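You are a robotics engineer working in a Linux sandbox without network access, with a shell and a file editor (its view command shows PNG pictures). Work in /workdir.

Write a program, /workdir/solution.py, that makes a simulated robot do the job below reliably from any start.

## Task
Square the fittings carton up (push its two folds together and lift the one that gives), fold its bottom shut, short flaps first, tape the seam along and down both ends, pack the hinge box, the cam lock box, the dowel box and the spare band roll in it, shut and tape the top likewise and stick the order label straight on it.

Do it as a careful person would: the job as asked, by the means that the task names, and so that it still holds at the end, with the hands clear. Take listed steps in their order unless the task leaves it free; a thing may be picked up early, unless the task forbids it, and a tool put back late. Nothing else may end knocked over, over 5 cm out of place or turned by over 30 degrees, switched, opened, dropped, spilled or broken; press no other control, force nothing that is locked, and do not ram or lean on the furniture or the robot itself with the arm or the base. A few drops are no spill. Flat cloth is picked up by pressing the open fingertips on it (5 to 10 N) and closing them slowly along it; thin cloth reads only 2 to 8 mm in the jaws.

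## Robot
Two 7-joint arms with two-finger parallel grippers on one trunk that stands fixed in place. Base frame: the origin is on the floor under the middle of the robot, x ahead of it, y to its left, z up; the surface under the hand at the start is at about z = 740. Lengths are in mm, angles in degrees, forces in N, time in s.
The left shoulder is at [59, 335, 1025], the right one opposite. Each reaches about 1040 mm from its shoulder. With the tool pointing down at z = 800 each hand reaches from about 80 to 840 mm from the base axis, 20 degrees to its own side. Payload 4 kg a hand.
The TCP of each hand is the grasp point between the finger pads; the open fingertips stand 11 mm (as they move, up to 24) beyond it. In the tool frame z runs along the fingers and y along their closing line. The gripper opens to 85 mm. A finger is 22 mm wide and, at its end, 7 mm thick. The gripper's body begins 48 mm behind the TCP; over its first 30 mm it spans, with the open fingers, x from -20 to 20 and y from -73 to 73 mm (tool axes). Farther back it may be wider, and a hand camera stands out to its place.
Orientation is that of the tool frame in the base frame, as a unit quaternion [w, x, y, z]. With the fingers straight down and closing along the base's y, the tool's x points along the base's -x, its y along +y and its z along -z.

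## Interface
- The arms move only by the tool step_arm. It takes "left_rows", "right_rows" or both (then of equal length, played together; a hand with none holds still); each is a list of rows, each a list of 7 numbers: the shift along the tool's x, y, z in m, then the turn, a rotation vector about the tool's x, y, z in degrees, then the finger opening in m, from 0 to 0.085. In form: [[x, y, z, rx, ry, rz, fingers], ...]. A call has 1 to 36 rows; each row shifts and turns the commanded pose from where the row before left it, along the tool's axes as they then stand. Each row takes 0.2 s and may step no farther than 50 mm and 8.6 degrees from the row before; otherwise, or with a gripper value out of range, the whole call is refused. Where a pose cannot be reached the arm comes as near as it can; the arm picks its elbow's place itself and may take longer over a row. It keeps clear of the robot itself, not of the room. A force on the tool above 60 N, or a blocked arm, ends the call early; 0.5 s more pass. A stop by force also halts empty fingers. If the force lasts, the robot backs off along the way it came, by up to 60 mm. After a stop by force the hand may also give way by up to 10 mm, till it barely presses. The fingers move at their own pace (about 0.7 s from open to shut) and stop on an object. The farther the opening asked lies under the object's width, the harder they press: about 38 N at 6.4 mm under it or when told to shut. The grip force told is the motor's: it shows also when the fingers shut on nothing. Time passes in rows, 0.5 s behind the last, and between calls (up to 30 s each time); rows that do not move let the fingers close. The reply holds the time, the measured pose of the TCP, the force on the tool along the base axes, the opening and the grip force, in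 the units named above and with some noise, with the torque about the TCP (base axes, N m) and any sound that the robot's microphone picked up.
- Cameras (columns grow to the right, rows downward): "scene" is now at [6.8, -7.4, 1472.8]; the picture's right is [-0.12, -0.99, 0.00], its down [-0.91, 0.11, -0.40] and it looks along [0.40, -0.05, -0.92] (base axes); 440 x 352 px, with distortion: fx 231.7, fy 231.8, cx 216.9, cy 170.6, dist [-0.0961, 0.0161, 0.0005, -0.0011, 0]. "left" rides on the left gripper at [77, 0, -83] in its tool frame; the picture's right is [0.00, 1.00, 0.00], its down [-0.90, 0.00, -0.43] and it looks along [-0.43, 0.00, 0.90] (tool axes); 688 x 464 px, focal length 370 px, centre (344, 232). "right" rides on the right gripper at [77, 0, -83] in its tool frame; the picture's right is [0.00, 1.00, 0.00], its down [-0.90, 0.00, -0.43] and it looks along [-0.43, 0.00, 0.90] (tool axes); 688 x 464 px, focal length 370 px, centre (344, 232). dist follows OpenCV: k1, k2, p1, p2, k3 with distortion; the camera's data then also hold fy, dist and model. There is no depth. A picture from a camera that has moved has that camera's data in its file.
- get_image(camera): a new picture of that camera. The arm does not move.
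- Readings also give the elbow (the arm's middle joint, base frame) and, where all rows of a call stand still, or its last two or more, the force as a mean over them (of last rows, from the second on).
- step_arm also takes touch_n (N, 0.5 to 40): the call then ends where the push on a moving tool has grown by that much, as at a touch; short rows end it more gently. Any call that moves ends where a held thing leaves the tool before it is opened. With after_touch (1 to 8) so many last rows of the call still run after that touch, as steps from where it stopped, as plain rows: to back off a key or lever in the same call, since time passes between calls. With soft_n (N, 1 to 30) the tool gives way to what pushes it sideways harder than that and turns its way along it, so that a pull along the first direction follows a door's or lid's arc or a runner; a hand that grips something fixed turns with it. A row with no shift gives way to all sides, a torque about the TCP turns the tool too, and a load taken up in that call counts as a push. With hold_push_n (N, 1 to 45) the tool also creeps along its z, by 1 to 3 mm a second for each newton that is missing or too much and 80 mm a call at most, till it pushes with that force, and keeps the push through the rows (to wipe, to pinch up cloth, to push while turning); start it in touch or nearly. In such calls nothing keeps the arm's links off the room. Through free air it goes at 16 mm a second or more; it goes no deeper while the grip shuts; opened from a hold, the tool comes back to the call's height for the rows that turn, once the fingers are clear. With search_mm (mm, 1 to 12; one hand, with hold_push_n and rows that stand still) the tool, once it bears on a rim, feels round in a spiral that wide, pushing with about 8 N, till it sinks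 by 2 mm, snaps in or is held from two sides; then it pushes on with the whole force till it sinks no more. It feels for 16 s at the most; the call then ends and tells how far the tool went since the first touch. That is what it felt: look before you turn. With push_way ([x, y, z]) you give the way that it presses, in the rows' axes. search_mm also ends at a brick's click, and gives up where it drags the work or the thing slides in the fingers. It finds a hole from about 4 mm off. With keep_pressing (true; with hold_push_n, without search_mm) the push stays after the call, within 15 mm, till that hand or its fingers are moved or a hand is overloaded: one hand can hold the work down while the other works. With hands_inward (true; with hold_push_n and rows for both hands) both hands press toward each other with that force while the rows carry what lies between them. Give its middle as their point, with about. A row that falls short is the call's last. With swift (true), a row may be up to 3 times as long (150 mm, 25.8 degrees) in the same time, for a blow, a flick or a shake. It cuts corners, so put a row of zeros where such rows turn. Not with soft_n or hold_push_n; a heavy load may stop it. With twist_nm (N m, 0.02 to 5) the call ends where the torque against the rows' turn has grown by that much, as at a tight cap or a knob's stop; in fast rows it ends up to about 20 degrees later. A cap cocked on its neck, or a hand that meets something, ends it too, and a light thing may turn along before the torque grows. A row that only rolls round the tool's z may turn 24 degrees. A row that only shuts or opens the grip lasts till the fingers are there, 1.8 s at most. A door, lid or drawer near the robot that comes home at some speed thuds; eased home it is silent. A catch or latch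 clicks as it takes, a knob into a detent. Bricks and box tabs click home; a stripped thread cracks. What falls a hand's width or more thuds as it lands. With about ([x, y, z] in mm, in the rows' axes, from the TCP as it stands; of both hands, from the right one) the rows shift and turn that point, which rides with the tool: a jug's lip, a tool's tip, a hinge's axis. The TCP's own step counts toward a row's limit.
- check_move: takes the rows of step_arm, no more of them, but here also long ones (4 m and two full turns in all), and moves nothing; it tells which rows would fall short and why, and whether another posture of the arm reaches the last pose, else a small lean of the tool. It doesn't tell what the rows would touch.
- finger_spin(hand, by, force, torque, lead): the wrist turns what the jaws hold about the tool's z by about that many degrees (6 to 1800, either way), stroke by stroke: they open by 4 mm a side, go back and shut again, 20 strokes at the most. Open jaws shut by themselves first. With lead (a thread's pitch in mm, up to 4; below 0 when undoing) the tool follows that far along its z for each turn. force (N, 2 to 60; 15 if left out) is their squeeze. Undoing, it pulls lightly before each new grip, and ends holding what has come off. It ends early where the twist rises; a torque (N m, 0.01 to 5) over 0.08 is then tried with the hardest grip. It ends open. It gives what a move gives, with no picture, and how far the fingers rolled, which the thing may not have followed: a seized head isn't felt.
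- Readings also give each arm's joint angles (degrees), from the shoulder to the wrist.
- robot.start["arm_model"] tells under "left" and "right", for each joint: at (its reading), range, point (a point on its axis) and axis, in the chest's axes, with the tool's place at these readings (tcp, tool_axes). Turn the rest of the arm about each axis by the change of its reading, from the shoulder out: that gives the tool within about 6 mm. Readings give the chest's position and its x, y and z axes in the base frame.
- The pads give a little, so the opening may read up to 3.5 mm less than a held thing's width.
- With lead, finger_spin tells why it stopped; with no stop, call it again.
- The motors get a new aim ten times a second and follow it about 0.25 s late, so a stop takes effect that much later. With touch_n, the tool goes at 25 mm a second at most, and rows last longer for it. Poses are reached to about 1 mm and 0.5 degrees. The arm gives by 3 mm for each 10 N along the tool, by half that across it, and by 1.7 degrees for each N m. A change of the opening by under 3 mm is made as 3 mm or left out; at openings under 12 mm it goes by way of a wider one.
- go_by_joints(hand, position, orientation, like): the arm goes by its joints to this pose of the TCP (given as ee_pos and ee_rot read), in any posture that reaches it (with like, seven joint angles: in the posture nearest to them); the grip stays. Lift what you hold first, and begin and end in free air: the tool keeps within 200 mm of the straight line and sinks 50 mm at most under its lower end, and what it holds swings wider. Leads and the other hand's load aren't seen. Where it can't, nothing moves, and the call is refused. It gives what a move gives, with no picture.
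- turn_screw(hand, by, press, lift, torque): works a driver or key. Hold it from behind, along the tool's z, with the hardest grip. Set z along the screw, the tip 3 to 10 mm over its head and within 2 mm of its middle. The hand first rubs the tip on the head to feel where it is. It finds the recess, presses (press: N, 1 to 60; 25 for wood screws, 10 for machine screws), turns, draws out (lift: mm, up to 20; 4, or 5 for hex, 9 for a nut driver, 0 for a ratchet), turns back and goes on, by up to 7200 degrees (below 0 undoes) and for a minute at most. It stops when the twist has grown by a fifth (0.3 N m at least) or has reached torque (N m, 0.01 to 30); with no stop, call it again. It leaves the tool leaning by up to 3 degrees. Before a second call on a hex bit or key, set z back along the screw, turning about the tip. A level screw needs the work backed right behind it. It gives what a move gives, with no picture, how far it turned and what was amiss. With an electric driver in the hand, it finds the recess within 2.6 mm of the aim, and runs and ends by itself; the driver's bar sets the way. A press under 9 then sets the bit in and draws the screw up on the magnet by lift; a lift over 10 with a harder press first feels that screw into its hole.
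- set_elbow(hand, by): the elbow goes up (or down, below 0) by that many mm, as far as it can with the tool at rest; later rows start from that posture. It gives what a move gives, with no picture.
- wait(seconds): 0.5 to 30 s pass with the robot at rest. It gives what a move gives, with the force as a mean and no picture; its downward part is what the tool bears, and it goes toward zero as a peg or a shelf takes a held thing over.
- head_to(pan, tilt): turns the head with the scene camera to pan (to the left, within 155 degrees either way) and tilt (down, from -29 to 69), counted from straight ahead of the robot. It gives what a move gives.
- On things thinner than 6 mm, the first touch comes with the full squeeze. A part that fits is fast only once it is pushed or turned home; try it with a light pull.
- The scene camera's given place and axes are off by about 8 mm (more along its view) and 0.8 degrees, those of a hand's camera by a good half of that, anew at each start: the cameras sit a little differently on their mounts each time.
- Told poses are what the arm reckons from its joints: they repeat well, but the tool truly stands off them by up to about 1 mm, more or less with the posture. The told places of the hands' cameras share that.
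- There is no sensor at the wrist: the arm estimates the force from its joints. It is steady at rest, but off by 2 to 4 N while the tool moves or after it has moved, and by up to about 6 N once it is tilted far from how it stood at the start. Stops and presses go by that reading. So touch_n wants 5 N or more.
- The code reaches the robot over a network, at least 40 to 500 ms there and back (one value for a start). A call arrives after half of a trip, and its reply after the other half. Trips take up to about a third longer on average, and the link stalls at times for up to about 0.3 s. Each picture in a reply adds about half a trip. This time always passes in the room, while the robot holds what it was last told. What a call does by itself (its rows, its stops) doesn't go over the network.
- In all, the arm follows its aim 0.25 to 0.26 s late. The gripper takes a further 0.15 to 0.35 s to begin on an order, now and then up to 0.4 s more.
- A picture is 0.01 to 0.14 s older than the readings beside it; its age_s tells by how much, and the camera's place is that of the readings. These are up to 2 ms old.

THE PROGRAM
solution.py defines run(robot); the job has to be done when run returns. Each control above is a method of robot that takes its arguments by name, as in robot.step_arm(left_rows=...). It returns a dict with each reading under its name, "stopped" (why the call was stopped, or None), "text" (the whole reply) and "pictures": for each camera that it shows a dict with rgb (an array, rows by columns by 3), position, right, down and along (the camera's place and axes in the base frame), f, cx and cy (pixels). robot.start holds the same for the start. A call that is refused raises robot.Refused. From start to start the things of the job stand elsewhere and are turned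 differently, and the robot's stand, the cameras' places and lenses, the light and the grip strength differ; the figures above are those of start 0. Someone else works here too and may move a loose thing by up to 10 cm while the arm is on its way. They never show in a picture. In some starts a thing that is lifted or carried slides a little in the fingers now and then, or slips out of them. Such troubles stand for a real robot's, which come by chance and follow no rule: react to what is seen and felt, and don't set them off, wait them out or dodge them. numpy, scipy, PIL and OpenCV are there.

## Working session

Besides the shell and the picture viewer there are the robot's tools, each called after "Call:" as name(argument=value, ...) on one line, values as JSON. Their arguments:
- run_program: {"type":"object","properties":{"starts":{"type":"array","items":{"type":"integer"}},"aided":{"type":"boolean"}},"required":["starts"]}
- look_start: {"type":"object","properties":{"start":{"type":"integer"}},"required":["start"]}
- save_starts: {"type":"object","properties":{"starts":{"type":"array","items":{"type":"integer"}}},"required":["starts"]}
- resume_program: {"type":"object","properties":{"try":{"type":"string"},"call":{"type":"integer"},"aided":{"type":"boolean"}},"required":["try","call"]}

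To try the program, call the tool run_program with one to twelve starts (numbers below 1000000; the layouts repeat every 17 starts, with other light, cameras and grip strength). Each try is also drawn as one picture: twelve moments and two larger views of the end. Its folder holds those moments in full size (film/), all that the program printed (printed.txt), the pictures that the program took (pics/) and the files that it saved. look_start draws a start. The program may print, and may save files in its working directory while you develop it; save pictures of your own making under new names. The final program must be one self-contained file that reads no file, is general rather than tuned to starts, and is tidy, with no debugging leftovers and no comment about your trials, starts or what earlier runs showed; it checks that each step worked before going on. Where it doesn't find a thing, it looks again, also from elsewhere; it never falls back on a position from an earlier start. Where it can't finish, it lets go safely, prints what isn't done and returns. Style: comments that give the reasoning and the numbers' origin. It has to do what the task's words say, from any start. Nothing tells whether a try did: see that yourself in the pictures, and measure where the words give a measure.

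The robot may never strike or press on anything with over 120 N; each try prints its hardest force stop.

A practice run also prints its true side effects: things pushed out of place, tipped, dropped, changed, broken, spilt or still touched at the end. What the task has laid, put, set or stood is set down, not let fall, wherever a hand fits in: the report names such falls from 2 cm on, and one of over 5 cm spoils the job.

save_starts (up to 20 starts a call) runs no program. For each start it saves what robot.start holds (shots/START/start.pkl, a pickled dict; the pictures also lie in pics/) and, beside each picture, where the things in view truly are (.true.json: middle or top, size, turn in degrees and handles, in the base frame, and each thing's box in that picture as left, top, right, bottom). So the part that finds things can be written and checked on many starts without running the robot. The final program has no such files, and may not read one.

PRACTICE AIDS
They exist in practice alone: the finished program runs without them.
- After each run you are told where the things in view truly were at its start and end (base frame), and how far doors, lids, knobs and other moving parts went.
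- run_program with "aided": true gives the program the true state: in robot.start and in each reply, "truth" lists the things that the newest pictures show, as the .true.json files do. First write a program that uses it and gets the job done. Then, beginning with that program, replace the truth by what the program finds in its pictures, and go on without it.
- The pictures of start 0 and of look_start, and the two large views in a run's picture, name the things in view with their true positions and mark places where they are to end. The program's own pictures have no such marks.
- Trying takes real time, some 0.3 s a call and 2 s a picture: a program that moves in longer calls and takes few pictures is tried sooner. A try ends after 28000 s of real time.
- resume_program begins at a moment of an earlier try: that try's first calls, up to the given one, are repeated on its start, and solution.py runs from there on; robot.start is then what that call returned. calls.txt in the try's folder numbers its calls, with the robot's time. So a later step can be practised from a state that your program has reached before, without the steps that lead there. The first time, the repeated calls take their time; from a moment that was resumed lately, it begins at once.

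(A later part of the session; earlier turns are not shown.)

```bash
cd /workdir && sed -n 1,420p src/skills.py
```

```text
# ---------------------------------------------------------------- looking about

def park(body, eyes, *hands):
    """Up and out to the hand's own side, with the camera to the front."""
    middle = (eyes.left + eyes.right) / 4
    body.fly(**{h: (vec(500, middle + SIDE[h] * 360, 1080), frame(leaning(X, 20), X)) for h in hands})


def views_from(body, eyes, **poses):
    body.fly(**{h: body.arm[h].within_reach(pose) for h, pose in poses.items()})
    return [eyes.view(h) for h in poses]


def find(body, eyes, *names):
    """Looks down on the table from one vantage after another. Returns the things that none of them shows."""
    for ahead, aside in ((230, 370), (200, 170), (370, 280), (90, 280)):
        if names:
            eye = {h: vec(eyes.front + ahead, (eyes.left + eyes.right) / 2 + SIDE[h] * aside, TABLE + 450)
                   for h in HANDS if h not in body.carrying}
            views = views_from(body, eyes, **{h: eye_pose(e, e - Z - SIDE[h] * .15 * Y, X) for h, e in eye.items()})
            views.append(eyes.view(SCENE))
            names = [name for name in names if not eyes.see(name, views)]
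    return [name for name in names if not (name in eyes.place and look_over(body, eyes, name))]


def look_over(body, eyes, name):
    """A look from straight above with the nearer hand, which tells a thing's turn best."""
    point = eyes.place[name].middle
    hand = LEFT if point[1] > 60 else RIGHT
    return eyes.see(name, views_from(body, eyes, **{hand: eye_pose(point + 380 * Z, point, X)}))


def approach(body, eyes, name, hover, *cameras, close=None):
    """Someone may move a thing while the arm is on its way. So this flies to the poses that hover gives for its place
    and looks; if there is close, it goes on to those poses and looks again. Returns the place."""
    doubted = False
    for _ in range(4):
        before = eyes.place[name]
        body.fly(**hover(before))
        expect(eyes.look(name, *cameras), f'the {name} is not as expected')
        place, back = eyes.place[name], dict(body.aim)
        if place.near(before, 20, 10):
            if not close:
                return place
            poses = close(place)
            body.move(mm=25, **poses)
            if doubted or eyes.unmoved(name, *cameras):
                return place
            doubted = True
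            body.move(**{h: back[h] for h in poses})
    raise Trouble(f'the {name} does not stay in its place')


def survey(body, eyes):
    """Finds the table and the flat carton, and with the carton the errors of the cameras."""
    body.call('head_to', pan=0, tilt=52)
    body.shift(left=50 * Z, right=50 * Z)
    park(body, eyes, *HANDS)
    scene = eyes.view(SCENE)
    eyes.find_table(scene)
    expect(eyes.see(CARTON, [scene]) or not find(body, eyes, CARTON), 'the carton is not in sight')
    middle = eyes.place[CARTON].middle
    # Two views a hand, rolled a quarter turn apart, tell a camera's shift from its turn.
    views = views_from(body, eyes, **{h: eye_pose(middle + (-30, 130 * s, 440), middle + (-30, 100 * s, 0), X)
                                      for h, s in SIDE.items()})
    views += views_from(body, eyes, **{h: eye_pose(middle + (-100, 260 * s, 380), middle + (0, 60 * s, 0), s * Y)
                                       for h, s in SIDE.items()})
    expect(eyes.calibrate([scene, *views]), 'the views of the carton do not agree')
    eyes.find_table(scene)


# ---------------------------------------------------------------- squaring the carton up

ALONG = -30     # where the fingers meet the folds: toward the robot, but wholly on the walls
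SLIDE = 70      # the carton slides this far to the right as it rises, away from the goods


def drag_poses(flat, gap):
    """Shut fingertips on top of the flat carton; its left side lies a little lower."""
    return {h: by_tip(flat.at(-115 * s, ALONG + 10, gap + 11 - 1.5 * s), frame(leaning(flat.w, 15), flat.w))
            for h, s in SIDE.items()}


def drag(body, eyes, goal):
    """Shifts the flat carton, and turns it once it is clear of its neighbours."""
    def hover(flat):
        return {h: [body.arm[h].within_reach(drag_poses(flat, 200)[h]), drag_poses(flat, 0)[h]] for h in HANDS}

    flat = approach(body, eyes, CARTON, hover, *HANDS, SCENE, close=lambda flat: drag_poses(flat, 55))
    body.feel(**drag_poses(flat, 12))
    body.move(mm=5, rest=2, **drag_poses(flat, -7))
    way = [drag_poses(goal.but(yaw=yaw), -7) for yaw in np.linspace(flat.yaw, goal.yaw, 5)]
    body.move(mm=10, deg=4, **{h: [poses[h] for poses in way] for h in HANDS})
    body.move(mm=20, **drag_poses(goal, 40))
    body.shift(left=100 * Z, right=100 * Z)
    eyes.note(CARTON, goal)


def fold_poses(flat):
    """Shut fingertips at the two folds. Flat finger faces would lock both layers in dead centre,
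    so they lean, and a corner meets the lower layer on the left and the upper one on the right."""
    return (by_tip(flat.at(-203, ALONG, 2), frame(leaning(flat.u, 10), flat.w)),
            by_tip(flat.at(202, ALONG, 8), frame(leaning(-flat.u, 10), flat.w)))


def squared(flat):
    """Where the carton lies once it is square: its lower wall has not moved but for the slide."""
    return Place(*flat.at(SLIDE - 76)[:2], ON_SIDE, flat.yaw)


def square_up(body, eyes):
    """Squeezes the folds and lifts the right one on its arc."""
    def hover(flat):
        left, right = fold_poses(flat)
        return {LEFT: [body.arm[LEFT].within_reach(shifted(left, 200 * Z)), left],
                RIGHT: [body.arm[RIGHT].within_reach(shifted(right, 200 * Z)), right, shifted(right, 140 * Z - 150 * flat.u)]}

    def close(flat):
        expect(min(hand_gap(pose, eyes.others(CARTON)) for pose in fold_poses(flat)) > -2, 'there is no room at the folds')
        return {h: shifted(pose, 65 * Z) for h, pose in zip(HANDS, fold_poses(flat))}

    flat = approach(body, eyes, CARTON, hover, *HANDS, SCENE, close=close)
    u, (left, right) = flat.u, fold_poses(flat)
    body.feel(left=shifted(left, 4 * Z), right=shifted(right, 4 * Z))
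    body.move(left=left, right=right)
    body.shift(left=28 * u, right=-28 * u, mm=3, rest=2)
    tips = {h: body.pose(h)[0] + body.aim[h][1][:, 2] * tip_length(0) for h in HANDS}
    expect(abs((tips[RIGHT] - tips[LEFT]) @ u - 381) < 9, 'the fingers did not meet the folds')
    hub = tips[RIGHT] - 150 * (cos(2) * u + sin(2) * Z)

    def poses(angle):
        press = np.interp(angle, [10, 30, 50, 80], [16, 4, 2, 1])       # the squeeze fades as the fold gives
        short = np.interp(angle, [45, 80], [0, 5])                      # the finger rolls onto the corner
        lean = np.interp(angle, [20, 85], [10, 33])                     # clear of the rising left wall
        slide = np.interp(angle, [30, 85], [0, SLIDE]) * u
        roll = 7 * ((cos(10) - cos(lean)) * u + (sin(lean) - sin(10)) * Z)
        diagonal = unit((220 + 150 * cos(angle)) * u + 150 * sin(angle) * Z)
        arc = (150 - short) * (cos(angle) * u + sin(angle) * Z)
        tip = hub + slide + arc - press * diagonal
        tilt = next((t for t in range(0, 31) if body.arm[RIGHT].room(by_tip(tip, turned(u, t) @ right[1])) > 25), 30)
        return (by_tip(tips[LEFT] + slide + press * u + roll, frame(leaning(u, lean), flat.w)),
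                by_tip(tip + 10 * sin(tilt) * Z, turned(u, tilt) @ right[1]))

    way = [poses(a) for a in (10, 20, 30, 45, 60, 75, 85)]
    body.move(left=[p[0] for p in way], right=[p[1] for p in way], mm=8)
    body.shift(left=-25 * u + 30 * Z)
    body.shift(left=-50 * u + 170 * Z)
    crease_corners(body, squared(flat))


def crease_corners(body, box):
    """The corners spring back by 43 degrees, so they are creased that far past square. A finger on top does it:
    a push from the side would only slide the carton. The right hand keeps it up until that finger is there."""
    def on_top(angle, gap):
        top = box.at(-45 + 150 * cos(angle), ALONG / 2, HALF_WIDTH + 150 * (sin(angle) - 1) + 2 + gap)
        return by_tip(top, frame(leaning(box.u, 15), box.w))

    body.move(left=on_top(90, 40), rest=0)
    body.move(left=on_top(90, -4), mm=6, rest=2)
    expect(body.lag(LEFT)[2] > 1.5, 'the carton has not risen')
    body.shift(right=15 * Z + 6 * box.u, mm=5, rest=0)
    body.shift(right=60 * Z + 90 * box.u)
    body.move(left=[on_top(angle, -5) for angle in range(95, 136, 5)] + [on_top(135, -8)], mm=8)
    body.wait(CREASE_TIME - 2)
    body.move(left=[on_top(angle, 0) for angle in (135, 127, 118, 109, 100, 92)] + [on_top(92, 15)], mm=8)
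    body.shift(left=70 * Z - 90 * box.u)


# ---------------------------------------------------------------- carrying the carton

SPREAD = 60     # of the fingertips that hold the carton: both stay on its 96 mm wall


def wall_pose(hand, place, half, tilt, inner):
    """Fingertips on the wall that lies half from the middle, along u for the right hand and against it for the left.

    The hand leans out to clear wall and flaps, more so with its camera on the inner side, and is swung about u by tilt."""
    out, (lean, side) = -SIDE[hand] * place.u, (48, -1) if inner else (33, 1)
    down = turned(place.u, tilt) @ -Z
    R = frame(cos(lean) * down - sin(lean) * out, side * out)
    return by_tip(place.middle + half * out + 10 * side * R[:, 0], R, SPREAD)


class Carry:
    """A way for the carton between both hands, by its ends or its long walls.

    A flip lifts it and turns its near side up; otherwise it slides on the table."""

    def __init__(self, body, start, end, by_ends, flip):
        self.arm, self.half = body.arm, HALF_LENGTH if by_ends else HALF_WIDTH
        change = wrap(end.yaw - start.yaw, 180)
        self.start = start = start.but(yaw=start.yaw + (0 if by_ends else 90)).facing(-90)     # u to the right hand
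        self.end = end = end.but(yaw=start.yaw + change)
        turn = 90 if flip else 0
        way = [(start.toward(end, f), turn * f) for f in np.linspace(0, 1, 5)]
        if flip:    # the farthest corner is 146 from the middle
            way = [(start, 0)] + [(p.but(z=TABLE + 165), t) for p, t in way] + [(end.but(z=end.middle[2] - 1), turn)]
        higher = 18 if end.middle[2] < ON_SIDE else 0       # on its bottom it is so low that the hands would meet things
        self.way = [(Place(*p.middle + turned(p.u, turn - t) @ Z * higher, p.yaw), t) for p, t in way]
        # On its side the carton stays square only between fingertips that lie one over the other.
        tilts = range(30, 76, 5) if flip else (-35, 35, 45) if start.middle[2] == ON_SIDE else range(-30, 31, 10)
        self.inner, self.tilt, self.margin = {}, {}, 60
        for h, arm in body.arm.items():
            # The wrist's roll ends where the camera points at the shoulder.
            self.inner[h] = any(unit((arm.shoulder - p.middle)[:2]) @ p.u[:2] * -SIDE[h] > cos(30) for p, _ in way)
            rooms = {tilt: arm.room(*[wall_pose(h, p, self.half, tilt - t, self.inner[h]) for p, t in self.way[:2] + self.way[-2:]])
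                     for tilt in tilts}
            self.tilt[h] = max(rooms, key=lambda tilt: min(rooms[tilt], 60) - abs(tilt - turn * .6) / 3)
            self.margin = min(self.margin, rooms[self.tilt[h]])

    def poses(self, gap, part=slice(None)):
        return {h: [wall_pose(h, p, self.half + gap, self.tilt[h] - t, self.inner[h]) for p, t in self.way[part]] for h in HANDS}

    def off(self, place, height, wish):
        """Poses well out from the walls and their flaps, tilted as near to each hand's wish as the arm reaches."""
        poses = {}
        for h, arm in self.arm.items():
            options = [wall_pose(h, place.but(z=height), self.half + 48, wish[h] + change, self.inner[h])
                       for change in sorted(range(-60, 61, 10), key=abs)]
            poses[h] = arm.within_reach(max(options, key=lambda pose: min(arm.room(pose), 10)))
        return poses

    def above(self, place):
        return self.off(place, max(place.middle[2] + 175, TABLE + 245), dict.fromkeys(HANDS, 15))

    def beside(self, index):
        place, turn = self.way[index]
        return self.off(place, place.middle[2] + 70, {h: self.tilt[h] - turn for h in HANDS})


def carry(body, eyes, end, by_ends=True, flip=False):
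    """Squeezes the carton between both hands and brings it to end."""
    def hover(place):
        plan = Carry(body, place, end, by_ends, flip)
        return {h: [pose, plan.beside(0)[h]] + plan.poses(0)[h] for h, pose in plan.above(plan.start).items()}

    def squeeze(place):
        """Each hand aims 7 mm into the wall, which takes some 10 N."""
        return (body.lag(RIGHT) - body.lag(LEFT)) @ place.u

    plan = Carry(body, approach(body, eyes, CARTON, hover, *HANDS, SCENE), end, by_ends, flip)
    first, last = slice(1), slice(-1, None)
    body.feel(**{h: [pose] + plan.poses(22, first)[h] for h, pose in plan.beside(0).items()})
    # From this near only the head sees it whole.
    expect(not (eyes.look(CARTON, SCENE) and not eyes.place[CARTON].near(plan.start.but(yaw=eyes.place[CARTON].yaw), 22, 1)),
           'the carton has been moved')
    # The push spreads the fingers. They open as it comes, or the robot takes it for a grip and stops when that fades.
    body.move(mm=5, rest=0, **{h: (*poses[0][:2], SPREAD - 4) for h, poses in plan.poses(-5, first).items()})
    body.move(mm=5, rest=3, **plan.poses(-7, first))
    expect(7 < squeeze(plan.start) < 22, 'the carton is not between the hands')
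    body.move(mm=15, deg=5, rest=2, **plan.poses(-7, slice(1, None)))
    held = squeeze(plan.end)
    body.move(mm=8, **plan.poses(22, last))
    body.move(**{h: [plan.beside(-1)[h], pose] for h, pose in plan.above(plan.end).items()})
    expect(held > 5, 'the carton slipped out of the hands')


def swing(body, eyes, goal):
    """Slides and yaws the standing carton: by its ends while they point more to the sides, else by its long walls."""
    while not eyes.place[CARTON].near(goal, 25, 7):
        start = eyes.place[CARTON].facing(0)
        end = goal.but(z=start.middle[2]).facing(start.yaw)
        for change in (-133, -47, 47, 133):
            if min(start.yaw, end.yaw) + 8 < change < max(start.yaw, end.yaw) - 8:
                end = start.toward(end, (change - start.yaw) / (end.yaw - start.yaw))
        carry(body, eyes, end, abs(wrap((start.yaw + end.yaw) / 2, 180)) > 47)
        eyes.note(CARTON, end)


# ---------------------------------------------------------------- folding the flaps

CREASE_TIME = 10        # a crease held this long springs back by 40 %; longer gains nothing


def flap_pose(hinge, inward, angle, R, radius, gap=0):
    """Fingertips on the outer face of a flap that is folded inward by angle."""
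    along, face = cos(angle) * Z + sin(angle) * inward, sin(angle) * Z - cos(angle) * inward
    corner = 10.5 * abs(R[:, 0] @ face) + 6.5 * abs(R[:, 1] @ face)
    return by_tip(hinge + radius * along + (2.5 + corner + gap) * face, R)


def fold_short_flaps(body, eyes):
    """Folds both at once, as one alone would push the carton away. Creased to 130 degrees,
    just short of the goods, they come to rest near 78."""
    def pose(box, hand, angle, gap=0):
        inward = SIDE[hand] * box.facing(-90).u
        hinge = box.at(z=SHORT_HINGE) - (HALF_LENGTH - 1.5) * inward
        return flap_pose(hinge, inward, angle, frame(leaning(inward, 15), -inward), 55, gap)

    def hover(box):
        return {h: [body.arm[h].within_reach(shifted(pose(box, h, 0, 35), 100 * Z)), pose(box, h, 130)] for h in HANDS}

    box = approach(body, eyes, CARTON, hover, *HANDS, SCENE).facing(-90)
    body.feel(**{h: pose(box, h, 0, 18) for h in HANDS})
    body.move(mm=8, **{h: [pose(box, h, a) for a in range(0, 91, 15)] for h in HANDS})
    stopped = body.move(mm=5, touch=20, **{h: [pose(box, h, a) for a in (105, 118, 130)] for h in HANDS})
    body.wait(CREASE_TIME)
    body.move(mm=8, **{h: [pose(box, h, a) for a in (115, 100, 85, 62)[2 * stopped:]] for h in HANDS})
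    body.shift(**{h: 90 * Z - SIDE[h] * 70 * box.u for h in HANDS})


def fold_long_flaps(body, eyes):
    """A long flap jams on the short ones unless these lie flat, so the left hand holds them down
    for the right flap, which then holds them for the left one."""
    def hinge(box, hand):
        return box.at(-70, SIDE[hand] * (HALF_WIDTH - 1.5), LONG_HINGE)

    def on_edge(box, angle, gap=0):
        """Pressing on the flap's edge pins the light carton, where a push on its face would slide it."""
        w, press = box.w, np.interp(angle, [10, 35], [4.5, 1.5]) - gap
        point = (FLAP - press) * (cos(angle) * Z + sin(angle) * w) + 1.5 * (sin(angle) * Z - cos(angle) * w)
        return by_tip(hinge(box, RIGHT) + point, frame(leaning(w, np.interp(angle, [15, 45], [20, 40])), -w))

    def on_face(box, hand, angle, lean, radius, gap=0):
        inward = -SIDE[hand] * box.w
        return flap_pose(hinge(box, hand), inward, angle, frame(leaning(inward, lean), -box.w), radius, gap)

    def holding(box, height=0):
        return by_tip(box.at(0, 30, LONG_HINGE - 6 + height), frame(leaning(-box.w, 10), -box.w), 85)

    def hover(box):
        box = box.facing(0)
        return {RIGHT: [shifted(on_edge(box, 0, 70), -80 * box.w), on_edge(box, 0), on_edge(box, 60)],
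                LEFT: [body.arm[LEFT].within_reach(shifted(holding(box, 135), 40 * box.w)), holding(box)]}

    box = approach(body, eyes, CARTON, hover, *HANDS, SCENE).facing(0)
    body.move(left=holding(box, 100))
    body.feel(left=holding(box, 35))
    body.move(left=holding(box), mm=8)
    body.move(right=on_edge(box, 0, 20))
    body.move(right=[on_edge(box, a) for a in (0, 5, 10, 15, 20, 27, 35, 45)]
              + [on_face(box, RIGHT, a, 50, r) for a, r in ((60, 60), (75, 52), (90, 45), (101, 45))], mm=5, rest=2)
    expect(norm(body.lag(RIGHT)) < 13, 'the right long flap jams')
    body.move(left=holding(box, 105))
    body.move(left=[shifted(on_face(box, LEFT, 0, 30, 50, 25), 60 * Z), on_face(box, LEFT, 0, 30, 50, 15)])
    body.move(left=[on_face(box, LEFT, a, 30, 50) for a in (0, 15, 30, 45, 60, 75, 90, 99)], mm=8, rest=2)
    expect(norm(body.lag(LEFT)) < 13, 'the left long flap jams')
    body.wait(CREASE_TIME)
    body.shift(mm=10, **{h: 70 * Z + SIDE[h] * 40 * box.w for h in HANDS})
    body.shift(**{h: 50 * Z + SIDE[h] * 70 * box.w for h in HANDS})


# ---------------------------------------------------------------- taping

ROLLER = vec(180, 32, 8)    # in the tool's axes, with the gun gripped just behind its roll
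DOWN = -47      # of the roller under the top: half way down the ends
FAR_LEAN = 6    # of the gun on the far end; the push then points at the grip
LEAN = 80       # on the near end; the blade cuts at 39


def gun_pose(box, u, height, lean):
    """The pose that has the roller u along the seam and height over the top, with the gun nose down
    and its handle leaning toward the near end."""
    R = frame(box.w, leaning(box.u, lean))
    return box.at(u, 0, HALF_HEIGHT + height) - R @ ROLLER, R


# The roller's way in short: (u, height, lean).
TAPE_WAY = ((160, 40, 0), (145, DOWN, 0), (118, 8, 0), (40, 8, 0), (-40, 8, 25), (-105, 8, 55), (-117, -9, LEAN),
            (-117, DOWN, LEAN), (-145, DOWN, 30), (-150, 60, 20))


def beside_pose(box):
    """The left fingertips on the left flap, leaning away from the gun's path."""
    return by_tip(box.at(0, 53, HALF_HEIGHT - 2), frame(leaning(-box.w, 45), -box.w), 60)


def handle_pose(gun, height=0):
    return gun.at(z=GUN_GRIP + height), frame(-Z, gun.u)


def hold_shut(body, eyes):
    """The left fingertips, one on each long flap, hold the near end down."""
    def pose(box, height=0):
        box = box.facing(0)
        return by_tip(box.at(-75, 0, HALF_HEIGHT - 9 + height), frame(leaning(box.u, 12), -box.u), 56)

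    def hover(box):
        eye = box.at(z=330) - 260 * box.facing(0).w
        return {LEFT: [body.arm[LEFT].within_reach(pose(box, 130)), pose(box)],
                RIGHT: body.arm[RIGHT].within_reach(eye_pose(eye, box.middle, -box.facing(0).w))}

    box = approach(body, eyes, CARTON, hover, *HANDS, SCENE)
    body.move(left=pose(box, 70))
    body.move(left=pose(box), mm=8, rest=2)
    expect(4 < body.lag(LEFT)[2] < 14, 'the long flaps do not lie shut')
    return box.facing(0)


def take_gun(body, eyes):
    def hover(gun):
        return {RIGHT: [body.arm[RIGHT].within_reach((*handle_pose(gun, 240), 50)), handle_pose(gun)]}

    model = eyes.model[GUN]
    gun = approach(body, eyes, GUN, hover, RIGHT, close=lambda gun: {RIGHT: handle_pose(gun, 70)})
    expect(eyes.model[GUN] is model, 'the tape gun does not lie as it seemed to')
    body.feel(right=handle_pose(gun))
    body.grip(RIGHT, 0)
    expect(19 < body.opening(RIGHT) < 25, 'the handle of the tape gun is not in the fingers')
    eyes.level = np.zeros(3)
    eyes.level = gun_slide(eyes, RIGHT, eyes.level)    # it has not slid yet, so this much is the camera's error
    body.hold(RIGHT, GUN)
    del eyes.place[GUN]
    eyes.stances[GUN] = [GUN_MODEL, UPSIDE_DOWN, ON_ITS_ROLL]
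    body.move(right=handle_pose(gun, 30), mm=10, rest=0)
    body.move(right=[handle_pose(gun, 80), body.arm[RIGHT].within_reach(handle_pose(gun, 300))], mm=30, rest=0)


def gun_slide(eyes, hand, otherwise):
    """How the gun lies in the hand now, by its roll: its weight turns it a little between the pads."""
    roll = (GUN_PARTS[0] - GUN_GRIP * Z) * (1, -1, -1)
    slide = eyes.slide(hand, GUN_MODEL.colour, [roll], (6, .1, 8), hand)
    return otherwise if slide is None else slide - eyes.level


def lay_gun(body, eyes, hand, spot):
    above = body.arm[hand].within_reach(handle_pose(spot, 300))
    body.fly(**{hand: [above, handle_pose(spot)]})
```

```bash
cd /workdir && sed -n 420,811p src/skills.py
```

```text
    body.fly(**{hand: [above, handle_pose(spot)]})
    body.move(**{hand: handle_pose(spot, 110)})
    slide = gun_slide(eyes, hand, np.zeros(3))
    body.move(rest=0, **{hand: despite(slide, handle_pose(spot, 40))})
    body.move(mm=5, rest=2, **{hand: despite(slide, handle_pose(spot))})
    del body.carrying[hand]
    eyes.note(GUN, spot, GUN_MODEL)
    body.grip(hand, 50)
    body.move(**{hand: [handle_pose(spot, 60), body.arm[hand].within_reach(handle_pose(spot, 240))]})


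def drag_gun(body, eyes, by):
    """Shut fingertips press on the gun's roll and drag it. If it stands on the roll, that tips it over."""
    arm, roll, obstacles = body.arm[RIGHT], eyes.solids(GUN)[0], eyes.others(GUN)
    top = vec(*roll.mean(0)[:2], roll[:, 2].max())

    def poses(way, lean):
        R = frame(leaning(heading(way), lean), heading(way))
        return [by_tip(top + shift + 8 * sin(lean) * Z, R) for shift in (140 * Z, 15 * Z, -6 * Z, by - 6 * Z, by + 140 * Z)]

    def merit(option):
        gap = min(hand_gap(pose, obstacles) for pose in poses(*option))
        return min(arm.room(*poses(*option)), 20) + 3 * min(gap, 10) - option[1] / 10 - abs(option[0] - 20) / 20

    high, near, down, end, away = poses(*max(((way, lean) for way in range(-30, 91, 20) for lean in (15, 30, 40, 50)), key=merit))
    body.fly(right=[arm.within_reach(shifted(high, 100 * Z)), down, end])
    body.feel(right=[high, near])
    body.move(right=[down, end], mm=6)
    body.move(right=[away, arm.within_reach(shifted(away, 100 * Z))])


def free_gun_spot(body, eyes):
    """A place right of the carton where the left hand can lay the gun down and the right one can take it."""
    others = eyes.others()[::2]

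    def merit(gun):
        outline = gun.put(np.vstack([GUN_PARTS[0][:24:2], np.linspace((-115, 0, 0), (190, -30, 0), 12)]))
        gap = min(cdist(outline[:, :2], others[:, :2]).min(), eyes.room(outline[:16]).min(), eyes.room(outline[16:]).min() + 30,
                  hand_gap((*handle_pose(gun), 50), others))
        return min(gap, 25) + min(*[arm.room(handle_pose(gun, 110)) for arm in body.arm.values()], 15) - abs(gun.yaw) / 10

    return max((Place(*spot, TABLE, yaw) for spot in eyes.spots(25, 20) for yaw in (-40, -20, 0)
                if -350 < spot[1] < eyes.place[CARTON].middle[1] - 100), key=merit)


def hand_gun_over(body, eyes, spot):
    """The right hand holds the gun by the wrong side. It lets it hang nose down over the spot
    for the left hand, which takes the handle from the other side."""
    point = vec(550, spot.middle[1] + 20, TABLE + 340)
    # The handle's middle is 7.5 beyond the TCP.
    given, taken = (point - 7.5 * Y, frame(Y, -Z)), (point + 10 * Y - SET_BACK * Z, frame(-Y, -Z), 50)
    body.fly(right=given)
    body.fly(left=[shifted(taken, 110 * Y), taken, body.arm[LEFT].within_reach(handle_pose(spot, 300)), handle_pose(spot)])
    body.feel(left=taken)
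    body.grip(LEFT, 0)
    expect(19 < body.opening(LEFT) < 25, 'the left hand has missed the handle')
    body.hold(LEFT, body.carrying.pop(RIGHT))
    body.grip(RIGHT, 50)
    body.shift(right=-110 * Y, mm=15)
    park(body, eyes, RIGHT)


def tape_seam(body, eyes, box):
    """Up the far end, along the seam and down the near end, where a tilt brings the blade down.

    The tape takes from about 5 N on, and 1 N m pries a weak grip open: the gun leans so that the lever stays short.
    For the same reason the roller is lifted round the corners. Returns whether it all sounded right."""
    def way(*points):
        poses = [despite(slide, gun_pose(box, *point)) for point in points]
        return [shifted(pose, -pose[1] @ bent) for pose in poses]

    def roll(normal, wanted, *points):
        """Rolls through the points, and takes what the hand then is held off too little or too much, in mm,
        for the gun having given in the jaws. Returns that."""
        body.move(right=way(*points), mm=4, deg=2.5, rest=2)
        miss = np.clip(wanted - (body.lag(RIGHT) - free) @ normal, -3, 3)
        bent[:] += miss * normal @ body.aim[RIGHT][1]
        return miss

    def tape_end(side, u, lean, heights):
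        """Presses on an end and rolls over it, again and harder until the tape is heard to unwind, once in 20 mm."""
        normal, (first, *others) = side * box.u, [(side * u, height, lean) for height in heights]
        for harder in range(3):
            body.heard = ''
            for _ in range(4):
                if roll(normal, 4 + harder, first) < 1:
                    break
            body.move(right=way(*others), mm=4, rest=2)
            if body.heard.count('rip') - body.heard.count('snap') >= 3:
                return True
        return False

    slide, bent = np.zeros(3), np.zeros(3)
    body.fly(right=way(*TAPE_WAY))
    slide = gun_slide(eyes, RIGHT, np.full(3, 99))
    expect(abs(slide[2]) < 13 and abs(slide[0]) < 15, 'the tape gun has slid in the fingers')
    body.move(right=way((150, 40, 0), (145, -30, 0)), mm=15, rest=3)
    free = body.lag(RIGHT)
    ends = tape_end(1, 117, FAR_LEAN, (-30, DOWN, -5))
    roll(Z, 5, (119, 8, 0), (117, 16, 0), (105, 15, 0), (98, 8, 0))
    roll(Z, 5, (40, 8, 0))
    # The tape now holds the flaps: the left hand makes way and pins the carton from the side.
    aside = beside_pose(box)
    body.shift(left=50 * Z)
    body.shift(left=100 * box.w)
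    body.fly(left=shifted(aside, 45 * Z + 15 * box.w))
    body.move(left=shifted(aside, 20 * Z))
    body.move(left=aside, mm=6)
    roll(Z, 5, (0, 8, 10), (-40, 8, 27))
    body.move(right=way((-80, 8, 44), (-106, 7, 52)), mm=4, deg=2.5, rest=1)
    bent[:] = 0
    body.move(right=way((-112, 18, 60), (-128, 13, 70), (-133, 0, 78), (-131, -11, LEAN)), mm=8, deg=4, rest=0)
    ends &= tape_end(-1, 121, LEAN, (-11, -28, DOWN))
    body.move(right=way((-123, DOWN, 55)), mm=8, deg=4, rest=0)
    for u, lean in ((-123, 40), (-124, 35), (-124, 30), (-122, 26)):
        body.heard = ''
        body.move(right=way((u, DOWN, lean)), mm=4, deg=2, rest=2)
        if cut := body.heard.rstrip().endswith('snap'):
            break
    body.move(right=way((-145, DOWN, 30)), mm=6)
    body.move(right=way((-150, 60, 20)))
    body.shift(left=40 * Z, mm=15)
    body.move(left=body.arm[LEFT].within_reach(shifted(aside, 110 * Z + 50 * box.w)))
    return ends and cut


def bare_seam(body, eyes):
    """The shares of the seam and of the near end's tape that show bare card, which is paler than tape."""
    def hover(box):
        box = box.facing(0)
        return {LEFT: body.arm[LEFT].within_reach(eye_pose(box.at(-210, 20, 270), box.at(-90, 0, 40), box.w))}

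    box = approach(body, eyes, CARTON, hover, LEFT, SCENE).facing(0)
    view = eyes.view(LEFT)

    def depth(points):
        r, g, b = np.moveaxis(view.read(view.rgb, view.project(box.put(np.array(points)))), -1, 0)
        return np.median((r - b) / (r + g + b + .05), axis=-1)

    card = np.median(depth([[(u, w, HALF_HEIGHT) for w in (-60, -45, 45, 60)] for u in range(-100, 101, 10)]))
    top = depth([[(u, w, HALF_HEIGHT) for w in (-12, -8, 8, 12)] for u in range(-105, 106, 5)])
    end = depth([[(-HALF_LENGTH, w, HALF_HEIGHT - down) for w in (-12, -6, 6, 12)] for down in range(6, 39, 4)])
    return np.mean(top < 1.35 * card), np.mean(end < 1.35 * card)


# ---------------------------------------------------------------- the goods

# Where each goes: along the carton, and in the first or second row.
SLOTS = dict(zip(GOODS, ((-47, 0), (55, 0), (-50, 1), (50, 1))))


def good_size(eyes, name):
    return np.ptp(eyes.model[name].solids()[0], axis=0)


def grip_height(size):
    """Low enough for a full hold, with the fingertips still clear of the flat carton."""
    return np.clip(size[2], 28, 36)


def pick_poses(body, eyes, name, good, obstacles):
    """The grip on a good that keeps off the obstacles and that the left arm reaches best, tilted no more than it must.

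    Returns its gap to the obstacles, the grip, and a pose over it."""
    size = good_size(eyes, name)
    arm, point = body.arm[LEFT], good.but(z=TABLE + grip_height(size)).middle
    away = unit((point - arm.shoulder) * vec(1, 1, 0))
    options = []
    for way in (good.u, -good.u) if size[0] > size[1] + 1 else [heading(a) for a in range(-120, 121, 30)]:
        tilted = [frame(leaning(away, tilt), way) for tilt in range(0, 31, 3)]
        R = next((R for R in tilted if arm.room((point + 55 * Z, R)) > 3), tilted[-1])
        above = arm.within_reach((point + 200 * Z, R, 85))
        strain = body.route(LEFT, above)[0]
        for spare in (26, 14):
            opening = min(85, size[1] + spare)
            gap = min(hand_gap((point + up * Z, R, opening), obstacles) for up in (0, 30, 60, 100))
            options.append((strain - 5 * min(gap, 8) - spare / 2, gap, (point, R, opening), above))
    return min(options, key=lambda option: option[0])[1:]


def take_good(body, eyes, name):
    def hover(good):
        _, grip, above = pick_poses(body, eyes, name, good, eyes.others(name))
        return {LEFT: [above, grip]}

    def close(good):
        return {LEFT: shifted(pick_poses(body, eyes, name, good, eyes.others(name))[1], 55 * Z)}

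    approach(body, eyes, name, hover, LEFT, close=close)
    grip = shifted(body.aim[LEFT], -55 * Z)
    body.feel(left=grip)
    expect(body.lag(LEFT)[2] < 5, f'the fingers came down on the {name}')
    body.grip(LEFT, good_size(eyes, name)[1] - 4)
    body.wait(.5)
    expect(body.now['left_grip_force'] > 5, f'the {name} is not in the fingers')
    body.hold(LEFT, name)
    body.move(left=[shifted(grip[:2], 55 * Z), body.arm[LEFT].within_reach(shifted(grip[:2], carrying_height(eyes) * Z))], mm=25)


def carrying_height(eyes):
    """Just over the other goods, or over the open flaps."""
    return 85 if eyes.model[CARTON] is FLAT else 220


def set_aside(body, eyes, zone):
    """Sets the good that the left hand holds down on a free spot outside the zone."""
    name, arm, R = body.carrying[LEFT], body.arm[LEFT], frame(-Z, X)
    size = good_size(eyes, name)
    spots = eyes.spots(20, size[0] / 2 + 25)
    with_fingers = np.mgrid[-1:1:7j, -1:1:7j].reshape(2, -1).T * (size[:2] / 2 + (0, 25))
    others = eyes.others(name)[::3]
    others = np.vstack([np.c_[others[:, :2], np.full(len(others), 10)], zone])

    def merit(spot):
        gap, room = clearance(others, spot + with_fingers), arm.room((vec(*spot, TABLE + 100), R))
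        return min(gap, 20) + min(room, 40) / 2 - abs(spot[1] - 350) / 50

    spot = max(spots[spots[:, 1] > eyes.place[CARTON].middle[1] + 150], key=merit)
    point = vec(*spot, TABLE + grip_height(size))
    body.fly(left=[arm.within_reach((point + carrying_height(eyes) * Z, R)), (point, R)])
    body.move(left=(point + 70 * Z, R))
    body.feel(left=(point + 35 * Z, R))
    body.move(left=(point, R), mm=5, rest=2)
    del body.carrying[LEFT]
    body.grip(LEFT, min(85, size[1] + 16))
    body.move(left=[(point + 60 * Z, R), arm.within_reach((point + 200 * Z, R))])
    eyes.note(name, Place(*point, 0))


def pack_pose(box, u, w, lean, height):
    """The hand fits between the flaps only with its fingers closing across the carton and its camera toward
    the middle. It is then 136 wide in 150, so it has to lean by a degree for each mm that it goes aside."""
    return box.at(u, w, FLOOR + height - box.middle[2]), frame(leaning(box.w, lean), -np.sign(u) * box.u)


def watch_pose(body, box):
    """The right hand's camera looks into the carton from the right."""
    return body.arm[RIGHT].within_reach(eye_pose(box.middle + (-60, -270, 300), box.middle, -Y))


def put_good(body, eyes):
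    """Sets the good down in its slot. The hand can't get near a long wall,
    so the first row is then pushed up to it with shut fingers."""
    name = body.carrying[LEFT]
    size, (u, row) = good_size(eyes, name), SLOTS[name]
    w, lean = (-19, -15) if row else (13, 10)
    low = grip_height(size) * cos(lean) + size[1] / 2 * abs(sin(lean))

    def hover(box):
        box = box.facing(-90)
        return {LEFT: [body.arm[LEFT].within_reach(pack_pose(box, u, 0, 0, 240)), pack_pose(box, u, 13, 10, 35),
                       pack_pose(box, u, -24, -17, 35)]}

    def pose(w, lean, height):
        return pack_pose(box, u, w, lean, height)

    box = approach(body, eyes, CARTON, hover, RIGHT, SCENE).facing(-90)
    body.move(left=pose(0, 0, 225))
    try:
        body.feel(left=pose(0, 0, max(98, low + 60)))
        # A good that has slipped in may lie in the slot: this one then goes on top of it.
        blocked = body.move(left=pose(w, lean, low + 38), mm=5, deg=3, touch=12)
        for height in (26, 14, 4, 0):
            if not blocked:
                body.move(left=pose(w, lean, low + height), mm=5, rest=2)
                blocked = height > 4 and body.lag(LEFT)[2] > 8
        del body.carrying[LEFT], eyes.place[name]
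        body.grip(LEFT, size[1] + 6)
        body.move(left=pose(w, lean, 72 + 30 * blocked), mm=8)
        if not row and not blocked:
            body.move(left=[(*pose(0, 0, 72), 0), pose(-25, -17, 68)], mm=8, deg=5)
            if not body.move(left=pose(-25, -17, 35), mm=5, touch=12):
                body.move(left=[pose(HALF_WIDTH - 3 - size[1] - 13, 8, 35), pose(0, 0, 40)], mm=5, deg=4)
    finally:
        if body.pose(LEFT)[0][2] < FLOOR + 90:
            body.move(left=pose(0, 0, 90), mm=15, rest=0)
        body.move(left=pose(0, 0, 230), mm=20)


# ---------------------------------------------------------------- the label

def label_pose(label, way, tilt, opening=0, back=0):
    """Fingertips over and under the label's near left corner, pointing off its length by way."""
    ahead = heading(label.yaw + way)
    R = frame(leaning(ahead, 90 - tilt), np.cross(ahead, Z))
    return by_tip(label.at(-28, 15) - back * R[:, 2], R, opening)


def take_label(body, eyes):
    """The right arm is too near to lay its hand level there, so the left one reaches across.

    Returns the way that the fingers point on the label."""
    obstacles = eyes.others(LABEL)

    def best_grip(label):
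        def merit(grip):
            poses = [label_pose(label, *grip, 26, back) for back in (0, 45)]
            gap = min(min(hand_gap(pose, obstacles) for pose in poses), 6)
            return min(body.arm[LEFT].room(*poses), 25) + 3 * gap - abs(grip[0] + 70) / 5 - grip[1] / 2
        return max(((way, tilt) for way in range(-90, -45, 4) for tilt in (8, 12, 16, 20, 24, 28)), key=merit)

    def hover(label):
        grip = best_grip(label)
        before = label_pose(label, *grip, 26, 45)
        return {LEFT: [body.arm[LEFT].within_reach(shifted(before, 130 * Z)), before, label_pose(label, *grip)],
                RIGHT: body.arm[RIGHT].within_reach(eye_pose(label.middle + (20, -30, 400), label.middle, X))}

    def close(label):
        return {LEFT: shifted(label_pose(label, *best_grip(label), 26, 45), 35 * Z)}

    label = approach(body, eyes, LABEL, hover, RIGHT, close=close)
    way, tilt = best_grip(label)
    body.feel(left=[label_pose(label, way, tilt, 26, 45), label_pose(label, way, tilt, 26)])
    body.grip(LEFT, 0)
    body.hold(LEFT, LABEL)
    body.shift(left=-20 * label.u + 25 * Z, mm=3)
    body.shift(left=-40 * label.u + 120 * Z, mm=20)
    return way


def label_place(box):
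    """As the leaflet shows it: in the middle of one long flap, along the seam."""
    box = box.facing(0)
    return Place(*box.at(0, 40, HALF_HEIGHT), box.yaw)


def label_spot(body, box, way):
    """The carton's place, yawed as little as lets the left hand lie level beside it."""
    def merit(goal):
        pose = label_pose(label_place(goal), way, 10)
        return min(body.arm[LEFT].room(pose, shifted(pose, 110 * Z - 100 * pose[1][:, 2])), 25) - abs(goal.yaw - box.yaw) / 2
    return max([box] + [box.but(yaw=yaw) for yaw in (-25, -35, -45, -55)], key=merit)


def dab_poses(body, label, points):
    """Shut right fingertips at points (u, w, gap) over the label, leaning away from the shoulder as far as the reach needs."""
    arm = body.arm[RIGHT]
    away = unit((label.middle - arm.shoulder) * vec(1, 1, 0) + 300 * label.w)
    lean = next((a for a in range(20, 45, 4) if arm.room(by_tip(label.at(32, 20, 20), frame(leaning(away, a), label.u))) > 25), 45)
    return [by_tip(label.at(u, w, gap + 6 * sin(lean - 20)), frame(leaning(away, lean), label.u)) for u, w, gap in points]


def stick_label(body, eyes, way):
    """The right hand sticks the free side down, and the left one slides out."""
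    def held(box, height):
        return shifted(label_pose(label_place(box), way, 10), height * Z)

    def hover(box):
        box = box.facing(0)
        return {LEFT: [held(box, 110), held(box, 9)],
                RIGHT: body.arm[RIGHT].within_reach(eye_pose(box.at(30, -110, 360), box.at(0, 30, 50), box.u))}

    box = approach(body, eyes, CARTON, hover, RIGHT, SCENE)
    place = label_place(box)
    body.move(left=held(box, 45), mm=15, rest=3)
    p, R, _ = label_pose(place, way, 0)
    slide = eyes.slide(LEFT, LABEL_MODEL.colour, [(s - p) @ R for s in LABEL_MODEL.at(place)], (6, 4, 6), RIGHT)
    if slide is None:
        raise Slipped(f'the {body.carrying.pop(LEFT)} is not in the fingers')
    low = despite(slide, held(box, 9))
    body.move(left=[shifted(low, 30 * Z), low], mm=4, rest=2)
    high, near, down = dab_poses(body, place, [(15, -15, gap) for gap in (110, 20, -5)])
    body.fly(right=[body.arm[RIGHT].within_reach(high), down])
    body.move(right=near, mm=20)
    body.move(right=down, mm=5, rest=2)
    del body.carrying[LEFT]
    body.move(left=(*shifted(low, 7 * Z)[:2], 16), rest=3)
    body.shift(left=-45 * low[1][:, 2], mm=3)
    body.shift(left=-60 * low[1][:, 2] + 120 * Z)
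    body.move(right=[near, body.arm[RIGHT].within_reach(high)], mm=15)


def find_label(body, eyes):
    """The label's place on the carton; None if it is not there."""
    def hover(box):
        return {RIGHT: body.arm[RIGHT].within_reach(eye_pose(box.at(z=380), box.middle, X))}

    place = label_place(approach(body, eyes, CARTON, hover, RIGHT, SCENE))
    view = eyes.view(RIGHT)
    found, _, share, _ = fit(LABEL_MODEL, place, [view], [view.hidden], reaches=(25, 14, 8, 4, 3))
    return found if share > SEEN else None


def press_label(body, label):
    """Dabs it on all over, with some 10 N."""
    spots = [(u, w) for w in (-20, 0, 20) for u in (32, 11, -11, -32)]
    high, *dabs = dab_poses(body, label, [(0, 0, 110)] + [(u, w, gap) for u, w in spots for gap in (14, -5, -5, 14)])
    high = body.arm[RIGHT].within_reach(high)
    body.fly(right=[high, *dabs[1::16]])
    body.move(right=dabs[0], mm=20, rest=0)
    body.move(right=dabs, mm=10)
    body.move(right=high)
```

```bash
cd /workdir && cat sh.sh ev.sh res.sh mk.sh fv.sh; cat src/dbg.py | head -150; ls runs/054_start2 | tail -40; cat runs/054_start2/printed.txt | tail -20
```

```text
#!/bin/bash
# like ev.sh but without the flap angles
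W=600 ./ev.sh "$@" | sed -E 's/ W [^ ]* [^ ]* [^ ]* B [^ ]* [^ ]* [^ ]* [^ ]* T [^ ]* [^ ]* [^ ]* [^ ]*//' | cut -c1-${W:-200}
#!/bin/bash
# ev.sh dir pattern [after] [before]
sed 's/ *#.*//; s/the commanded pose.*//; s/the force on the tool changed by as much as was asked/TOUCH/; s/ cpu.*//' /workdir/runs/$1/log.txt | grep -E -A${3:-0} -B${4:-0} "$2" | cut -c1-${W:-190}
#!/bin/bash
# res.sh run call [extra src]: solution.py that resumes from that state
cd /workdir; r=$1; c=$2; shift; shift
echo "STATE = $(cat runs/$r/state$c.txt)" > src/state.py; ./mk.sh core eyes skills job dbg state "$@"
#!/bin/bash
cd /workdir; cat $(for f in "$@"; do echo src/$f.py; done) > solution.py; python3 -m py_compile solution.py
#!/bin/bash
# fv.sh layout stage hand [head]
V=$2 H=$3 W=1 python3 fake.py $1 | sed "s/[()',]//g; s/  */ /g; s/approach [0-9]* //" | cut -c1-130 | sed -n "${4:-1,12}p"


# ---------------------------------------------------------------- debug layer
import sys, time, traceback, pickle
LOG = open('log.txt', 'w')
def log(*a):
    print(*[np.round(x, 1) if isinstance(x, (np.ndarray, float)) else x for x in a], file=LOG, flush=True)
TRUTH = {}
def ts(b):
    t = b.now.get('truth', [])
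    if isinstance(t, dict): t = t['things']
    t = {x['name'].replace('fittings carton ', '').replace('fittings ', ''): x for x in t}
    TRUTH.clear(); TRUTH.update(t); c = t.get('carton')
    if not t: return ''
    o = '%d,%d,%d y%d t%d ' % (*c['centre'], c['yaw'], c['tilt']) if c else ''
    g = lambda n: '%d' % t[n]['now'] if n in t else '.'
    o += 'W ' + ' '.join(g(w + ' wall') for w in ('left', 'right', 'back'))
    for e in ('bottom', 'top'):
        o += ' ' + e[0].upper() + ' ' + ' '.join(g('%s %s flap' % (w, e)) for w in ('left', 'right', 'front', 'back'))
    return o
_call = Body.call
NCALL = [0]
F = lambda v: '[' + ' '.join('%.0f' % x for x in v) + ']'
def _where(depth=2):
    fr = sys._getframe(depth)
    while fr.f_code.co_name in ('move', 'shift', 'grip', 'fly', 'wait', '<lambda>', 'feel', 'approach', 'views_from', 'view', 'look', '<listcomp>', 'press', 'park'): fr = fr.f_back
    return '%s:%d' % (fr.f_code.co_name, fr.f_lineno)
def _dbg_call(self, name, **kw):
    try:
        r = _call(self, name, **kw)
    except Refusal as e:
        log('REFUSED', _where(), str(e)[:300]); raise
    except Slipped as e:
        NCALL[0] += 1; log(NCALL[0], _where(), 'SLIPPED', self.now['stopped']); raise
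    NCALL[0] += 1
    t = ts(self)
    if name != 'get_image':
        hs = [h for h in HANDS if h + '_rows' in kw or kw.get('hand') == h]
        log(NCALL[0], _where(), 'J' * (name == 'go_by_joints'), *['%s%s e%s F%s g%.0f/%.0f' % (h[0], F(self.pose(h)[0]), F(self.lag(h)), F(self.force(h)), self.opening(h), self.now[h + '_grip_force']) for h in hs],
            '|', t, *re.findall('heard:(.*)', r['text']), 'STOP ' + r['stopped'][:130] if r['stopped'] else '', '#', 't%d' % self.now['time_s'], *[F(self.joints(h)) for h in hs])
    return r
Body.call = _dbg_call
def _true_place(name):
    t = TRUTH.get({GUN: 'red tape gun'}.get(name, name))
    if not t: return None
    p = Place(*t['centre'], t['yaw'])
    if name == GUN: return Place(*p.at(-39, -18.4), p.yaw)
    if name == LABEL: return p.but(yaw=p.yaw + 90)
    if name == CARTON: return Place(*TRUTH['inside']['top'], p.yaw) if 'inside' in TRUTH else None
    return p
def _overlay(tag, views, solids):
    ims = []
    for v in views:
        im = np.ascontiguousarray(np.clip(v.rgb * 140, 0, 255).astype(np.uint8)[..., ::-1])
        im[v.hidden > 0] = im[v.hidden > 0] * .8
        for s in solids:
            if v.local(s)[:, 2].min() > 5:
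                cv2.polylines(im, [cv2.convexHull(np.int32(v.project(s) * 8))], True, (0, 255, 0), 1, cv2.LINE_AA, 3)
        ims.append(cv2.resize(im, (im.shape[1] * 464 // im.shape[0], 464)))
    cv2.imwrite('o%03d_%s.jpg' % (NCALL[0], tag), np.hstack(ims), [cv2.IMWRITE_JPEG_QUALITY, 80])
_see, _match, SHARES = Eyes.see, Eyes.match, []
def _dbg_match(self, *a):
    r = _match(self, *a); SHARES.append(r[0]); return r
def _dbg_see(self, name, views):
    SHARES.clear(); t0 = time.process_time(); last = self.place.get(name)
    ok = _see(self, name, views)
    p, t = self.place.get(name), _true_place(name)
    log('  see', name[:6], ok, '+'.join(v.name[0] for v in views), 'sh', F(100 * vec(*SHARES))[:40], *(['%s y%.1f' % (F(p.middle), p.yaw), 'form %d' % FORMS.index(self.model[name]) if name == CARTON else '', F(self.values[name]) if self.values[name] is not None and len(self.values[name]) else ''] if p else []),
        'moved %s %.0f' % (F((p.middle - last.middle)[:2]), wrap(p.yaw - last.yaw, 180)) if last else '',
        'err %s %.1f' % (F((p.middle - t.middle)[:2]), wrap(p.yaw - t.yaw, 180)) if p and t else '', 'cpu %.1f' % (time.process_time() - t0))
    if name == CARTON or not ok or len(views) < 3:
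        _overlay(name[:3] + ('' if ok else '_NO'), views, self.solids(name) if p else [])
    return ok
Eyes.see, Eyes.match = _dbg_see, _dbg_match
_fit = fit
def fit(model, place, views, hidden, *a, **k):
    r = _fit(model, place, views, hidden, *a, **k)
    who = sys._getframe(1).f_code.co_name
    if who in ('<listcomp>', 'slide', 'find_label', 'calibrate'):
        log('  fit', who, F(r[0].middle), r[0].yaw, r[1], r[2] * 100, r[3]); _overlay('fit', views, model.at(r[0], r[1]))
    return r
def _wrap(name):
    f = globals()[name]
    def g(*a, **k):
        r = f(*a, **k)
        log('  ->', name, *[(F(x.middle) + ' y%.0f' % x.yaw) if isinstance(x, Place) else x for x in (r if isinstance(r, tuple) else [r])]); return r
    globals()[name] = g
for _n in ('tape_seam', 'bare_seam', 'find_label', 'free_gun_spot', 'work_spots', 'squaring_place', 'gun_slide', 'label_spot'): _wrap(_n)
_print = print
def _stage_print(*a, **k):
    _print(*a, **k)
    if 'file' not in k: _print('!!', *a, file=LOG, flush=True)
print = _stage_print
_gs = gun_slide
def gun_slide(eyes, hand, otherwise):
    r = _gs(eyes, hand, otherwise); eyes.body.call('get_image', camera=SCENE) if TRUTH else 0; t = TRUTH.get('red tape gun')
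    if t and t.get('handles'):
        p, R = eyes.body.pose(hand); c, h = (vec(*t['centre']) - p) @ R, (vec(*t['handles'][0]) - p) @ R
        log('  true gun: dx %.1f' % (c[0] - 39), 'z at centre %.1f' % (c[2] - 8), 'turn %.1f' % -math.degrees((c[2] - h[2]) / 93))
    return r
def _flat(x):
    if isinstance(x, Place): return ('P', *x.middle.tolist(), float(x.yaw))
    if isinstance(x, np.ndarray): return ('A', x.tolist())
    if isinstance(x, dict): return {k: _flat(v) for k, v in x.items()}
    if isinstance(x, (list, tuple)): return type(x)(_flat(v) for v in x)
    return x.item() if isinstance(x, np.generic) else x
def _unflat(x):
    if isinstance(x, tuple) and x and x[0] == 'P': return Place(*x[1:])
    if isinstance(x, tuple) and x and x[0] == 'A': return np.array(x[1])
    if isinstance(x, dict): return {k: _unflat(v) for k, v in x.items()}
    if isinstance(x, (list, tuple)): return type(x)(_unflat(v) for v in x)
    return x
GUNS = [GUN_MODEL, UPSIDE_DOWN, ON_ITS_ROLL]
def dump(job):
    e, b = job.eyes, job.body
    ids = {n: (FORMS.index(m) if n == CARTON else GUNS.index(m) if n == GUN else e.stances[n].index(m)) for n, m in e.model.items()}
    open('state%d.txt' % NCALL[0], 'w').write(repr(_flat(dict(job={k: v for k, v in vars(job).items() if k not in ('body', 'eyes', 'steps')}, ids=ids,
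                     eyes={k: v for k, v in vars(e).items() if k not in ('body', 'stances', 'model', 'confirmed')},
                     aim=b.aim, carrying=b.carrying, width=b.width, loose=len(e.stances[GUN]) > 1, wall=b.arm[RIGHT].wall, call=NCALL[0]))))
STATE = None
def restore(job):
    s, e, b = _unflat(STATE), job.eyes, job.body
    vars(job).update(s['job']); vars(e).update(s['eyes']); NCALL[0] = s['call']
    for n, k in s['ids'].items(): e.model[n] = FORMS[k] if n == CARTON else GUNS[k] if n == GUN else e.stances[n][k]
    if s.get('loose'): e.stances[GUN] = list(GUNS)
    b.width = s.get('width', {h: b.opening(h) for h in s['carrying']}); e.level = e.level * np.ones(3)
    e.stances[CARTON] = [e.model[CARTON]]; e.confirmed = dict(e.model)
    b.carrying, b.arm[RIGHT].wall = s['carrying'], s['wall']
    b.aim = {h: (*b.pose(h), s['aim'][h][2]) for h in HANDS}
def run(robot):
    job = Job(robot)
    if STATE: restore(job)
    def logged(name, f):
        def g():
            log('==', job.stage(), name, 'call', NCALL[0]); dump(job); f()
        return g
    job.steps = [(n, logged(n, f)) for n, f in job.steps]
    try:
        job.run()
    except Exception:
        log(traceback.format_exc()); raise
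    finally:
        log('table', job.eyes.front, job.eyes.right, job.eyes.left, job.eyes.leaflet, {k: np.round(v, 1).tolist() for k, v in job.eyes.error.items()})
o216_tap_NO.jpg
o220_tap_NO.jpg
o224_tap_NO.jpg
o228_tap_NO.jpg
o232_tap_NO.jpg
o240_car.jpg
o240_tap_NO.jpg
o244_tap_NO.jpg
o248_tap_NO.jpg
o252_tap_NO.jpg
o256_tap_NO.jpg
o260_tap_NO.jpg
o264_tap_NO.jpg
o268_tap_NO.jpg
o276_car.jpg
o276_tap_NO.jpg
o280_tap_NO.jpg
o284_tap_NO.jpg
o288_tap_NO.jpg
o292_tap_NO.jpg
o296_tap_NO.jpg
o300_tap_NO.jpg
o304_tap_NO.jpg
o312_car.jpg
o312_tap_NO.jpg
o316_tap_NO.jpg
o320_tap_NO.jpg
o324_tap_NO.jpg
o328_tap_NO.jpg
o332_tap_NO.jpg
o336_tap_NO.jpg
o340_tap_NO.jpg
pics
printed.txt
solution.py
state0.txt
state141.txt
state70.txt
state86.txt
state96.txt
Trying to tape the bottom: the tape gun slipped out of the fingers.
Trying to tape the bottom: the tape gun is not in sight.
Trying to tape the bottom: the tape gun is not in sight.
Trying to tape the bottom: the tape gun is not in sight.
Trying to tape the bottom: the tape gun is not in sight.
Trying to tape the bottom: the tape gun is not in sight.
Not done: tape the bottom; turn it over; stand it upright; pack it and fold the short top flaps; fold the long top flaps; tape the top; stick the label on.
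```

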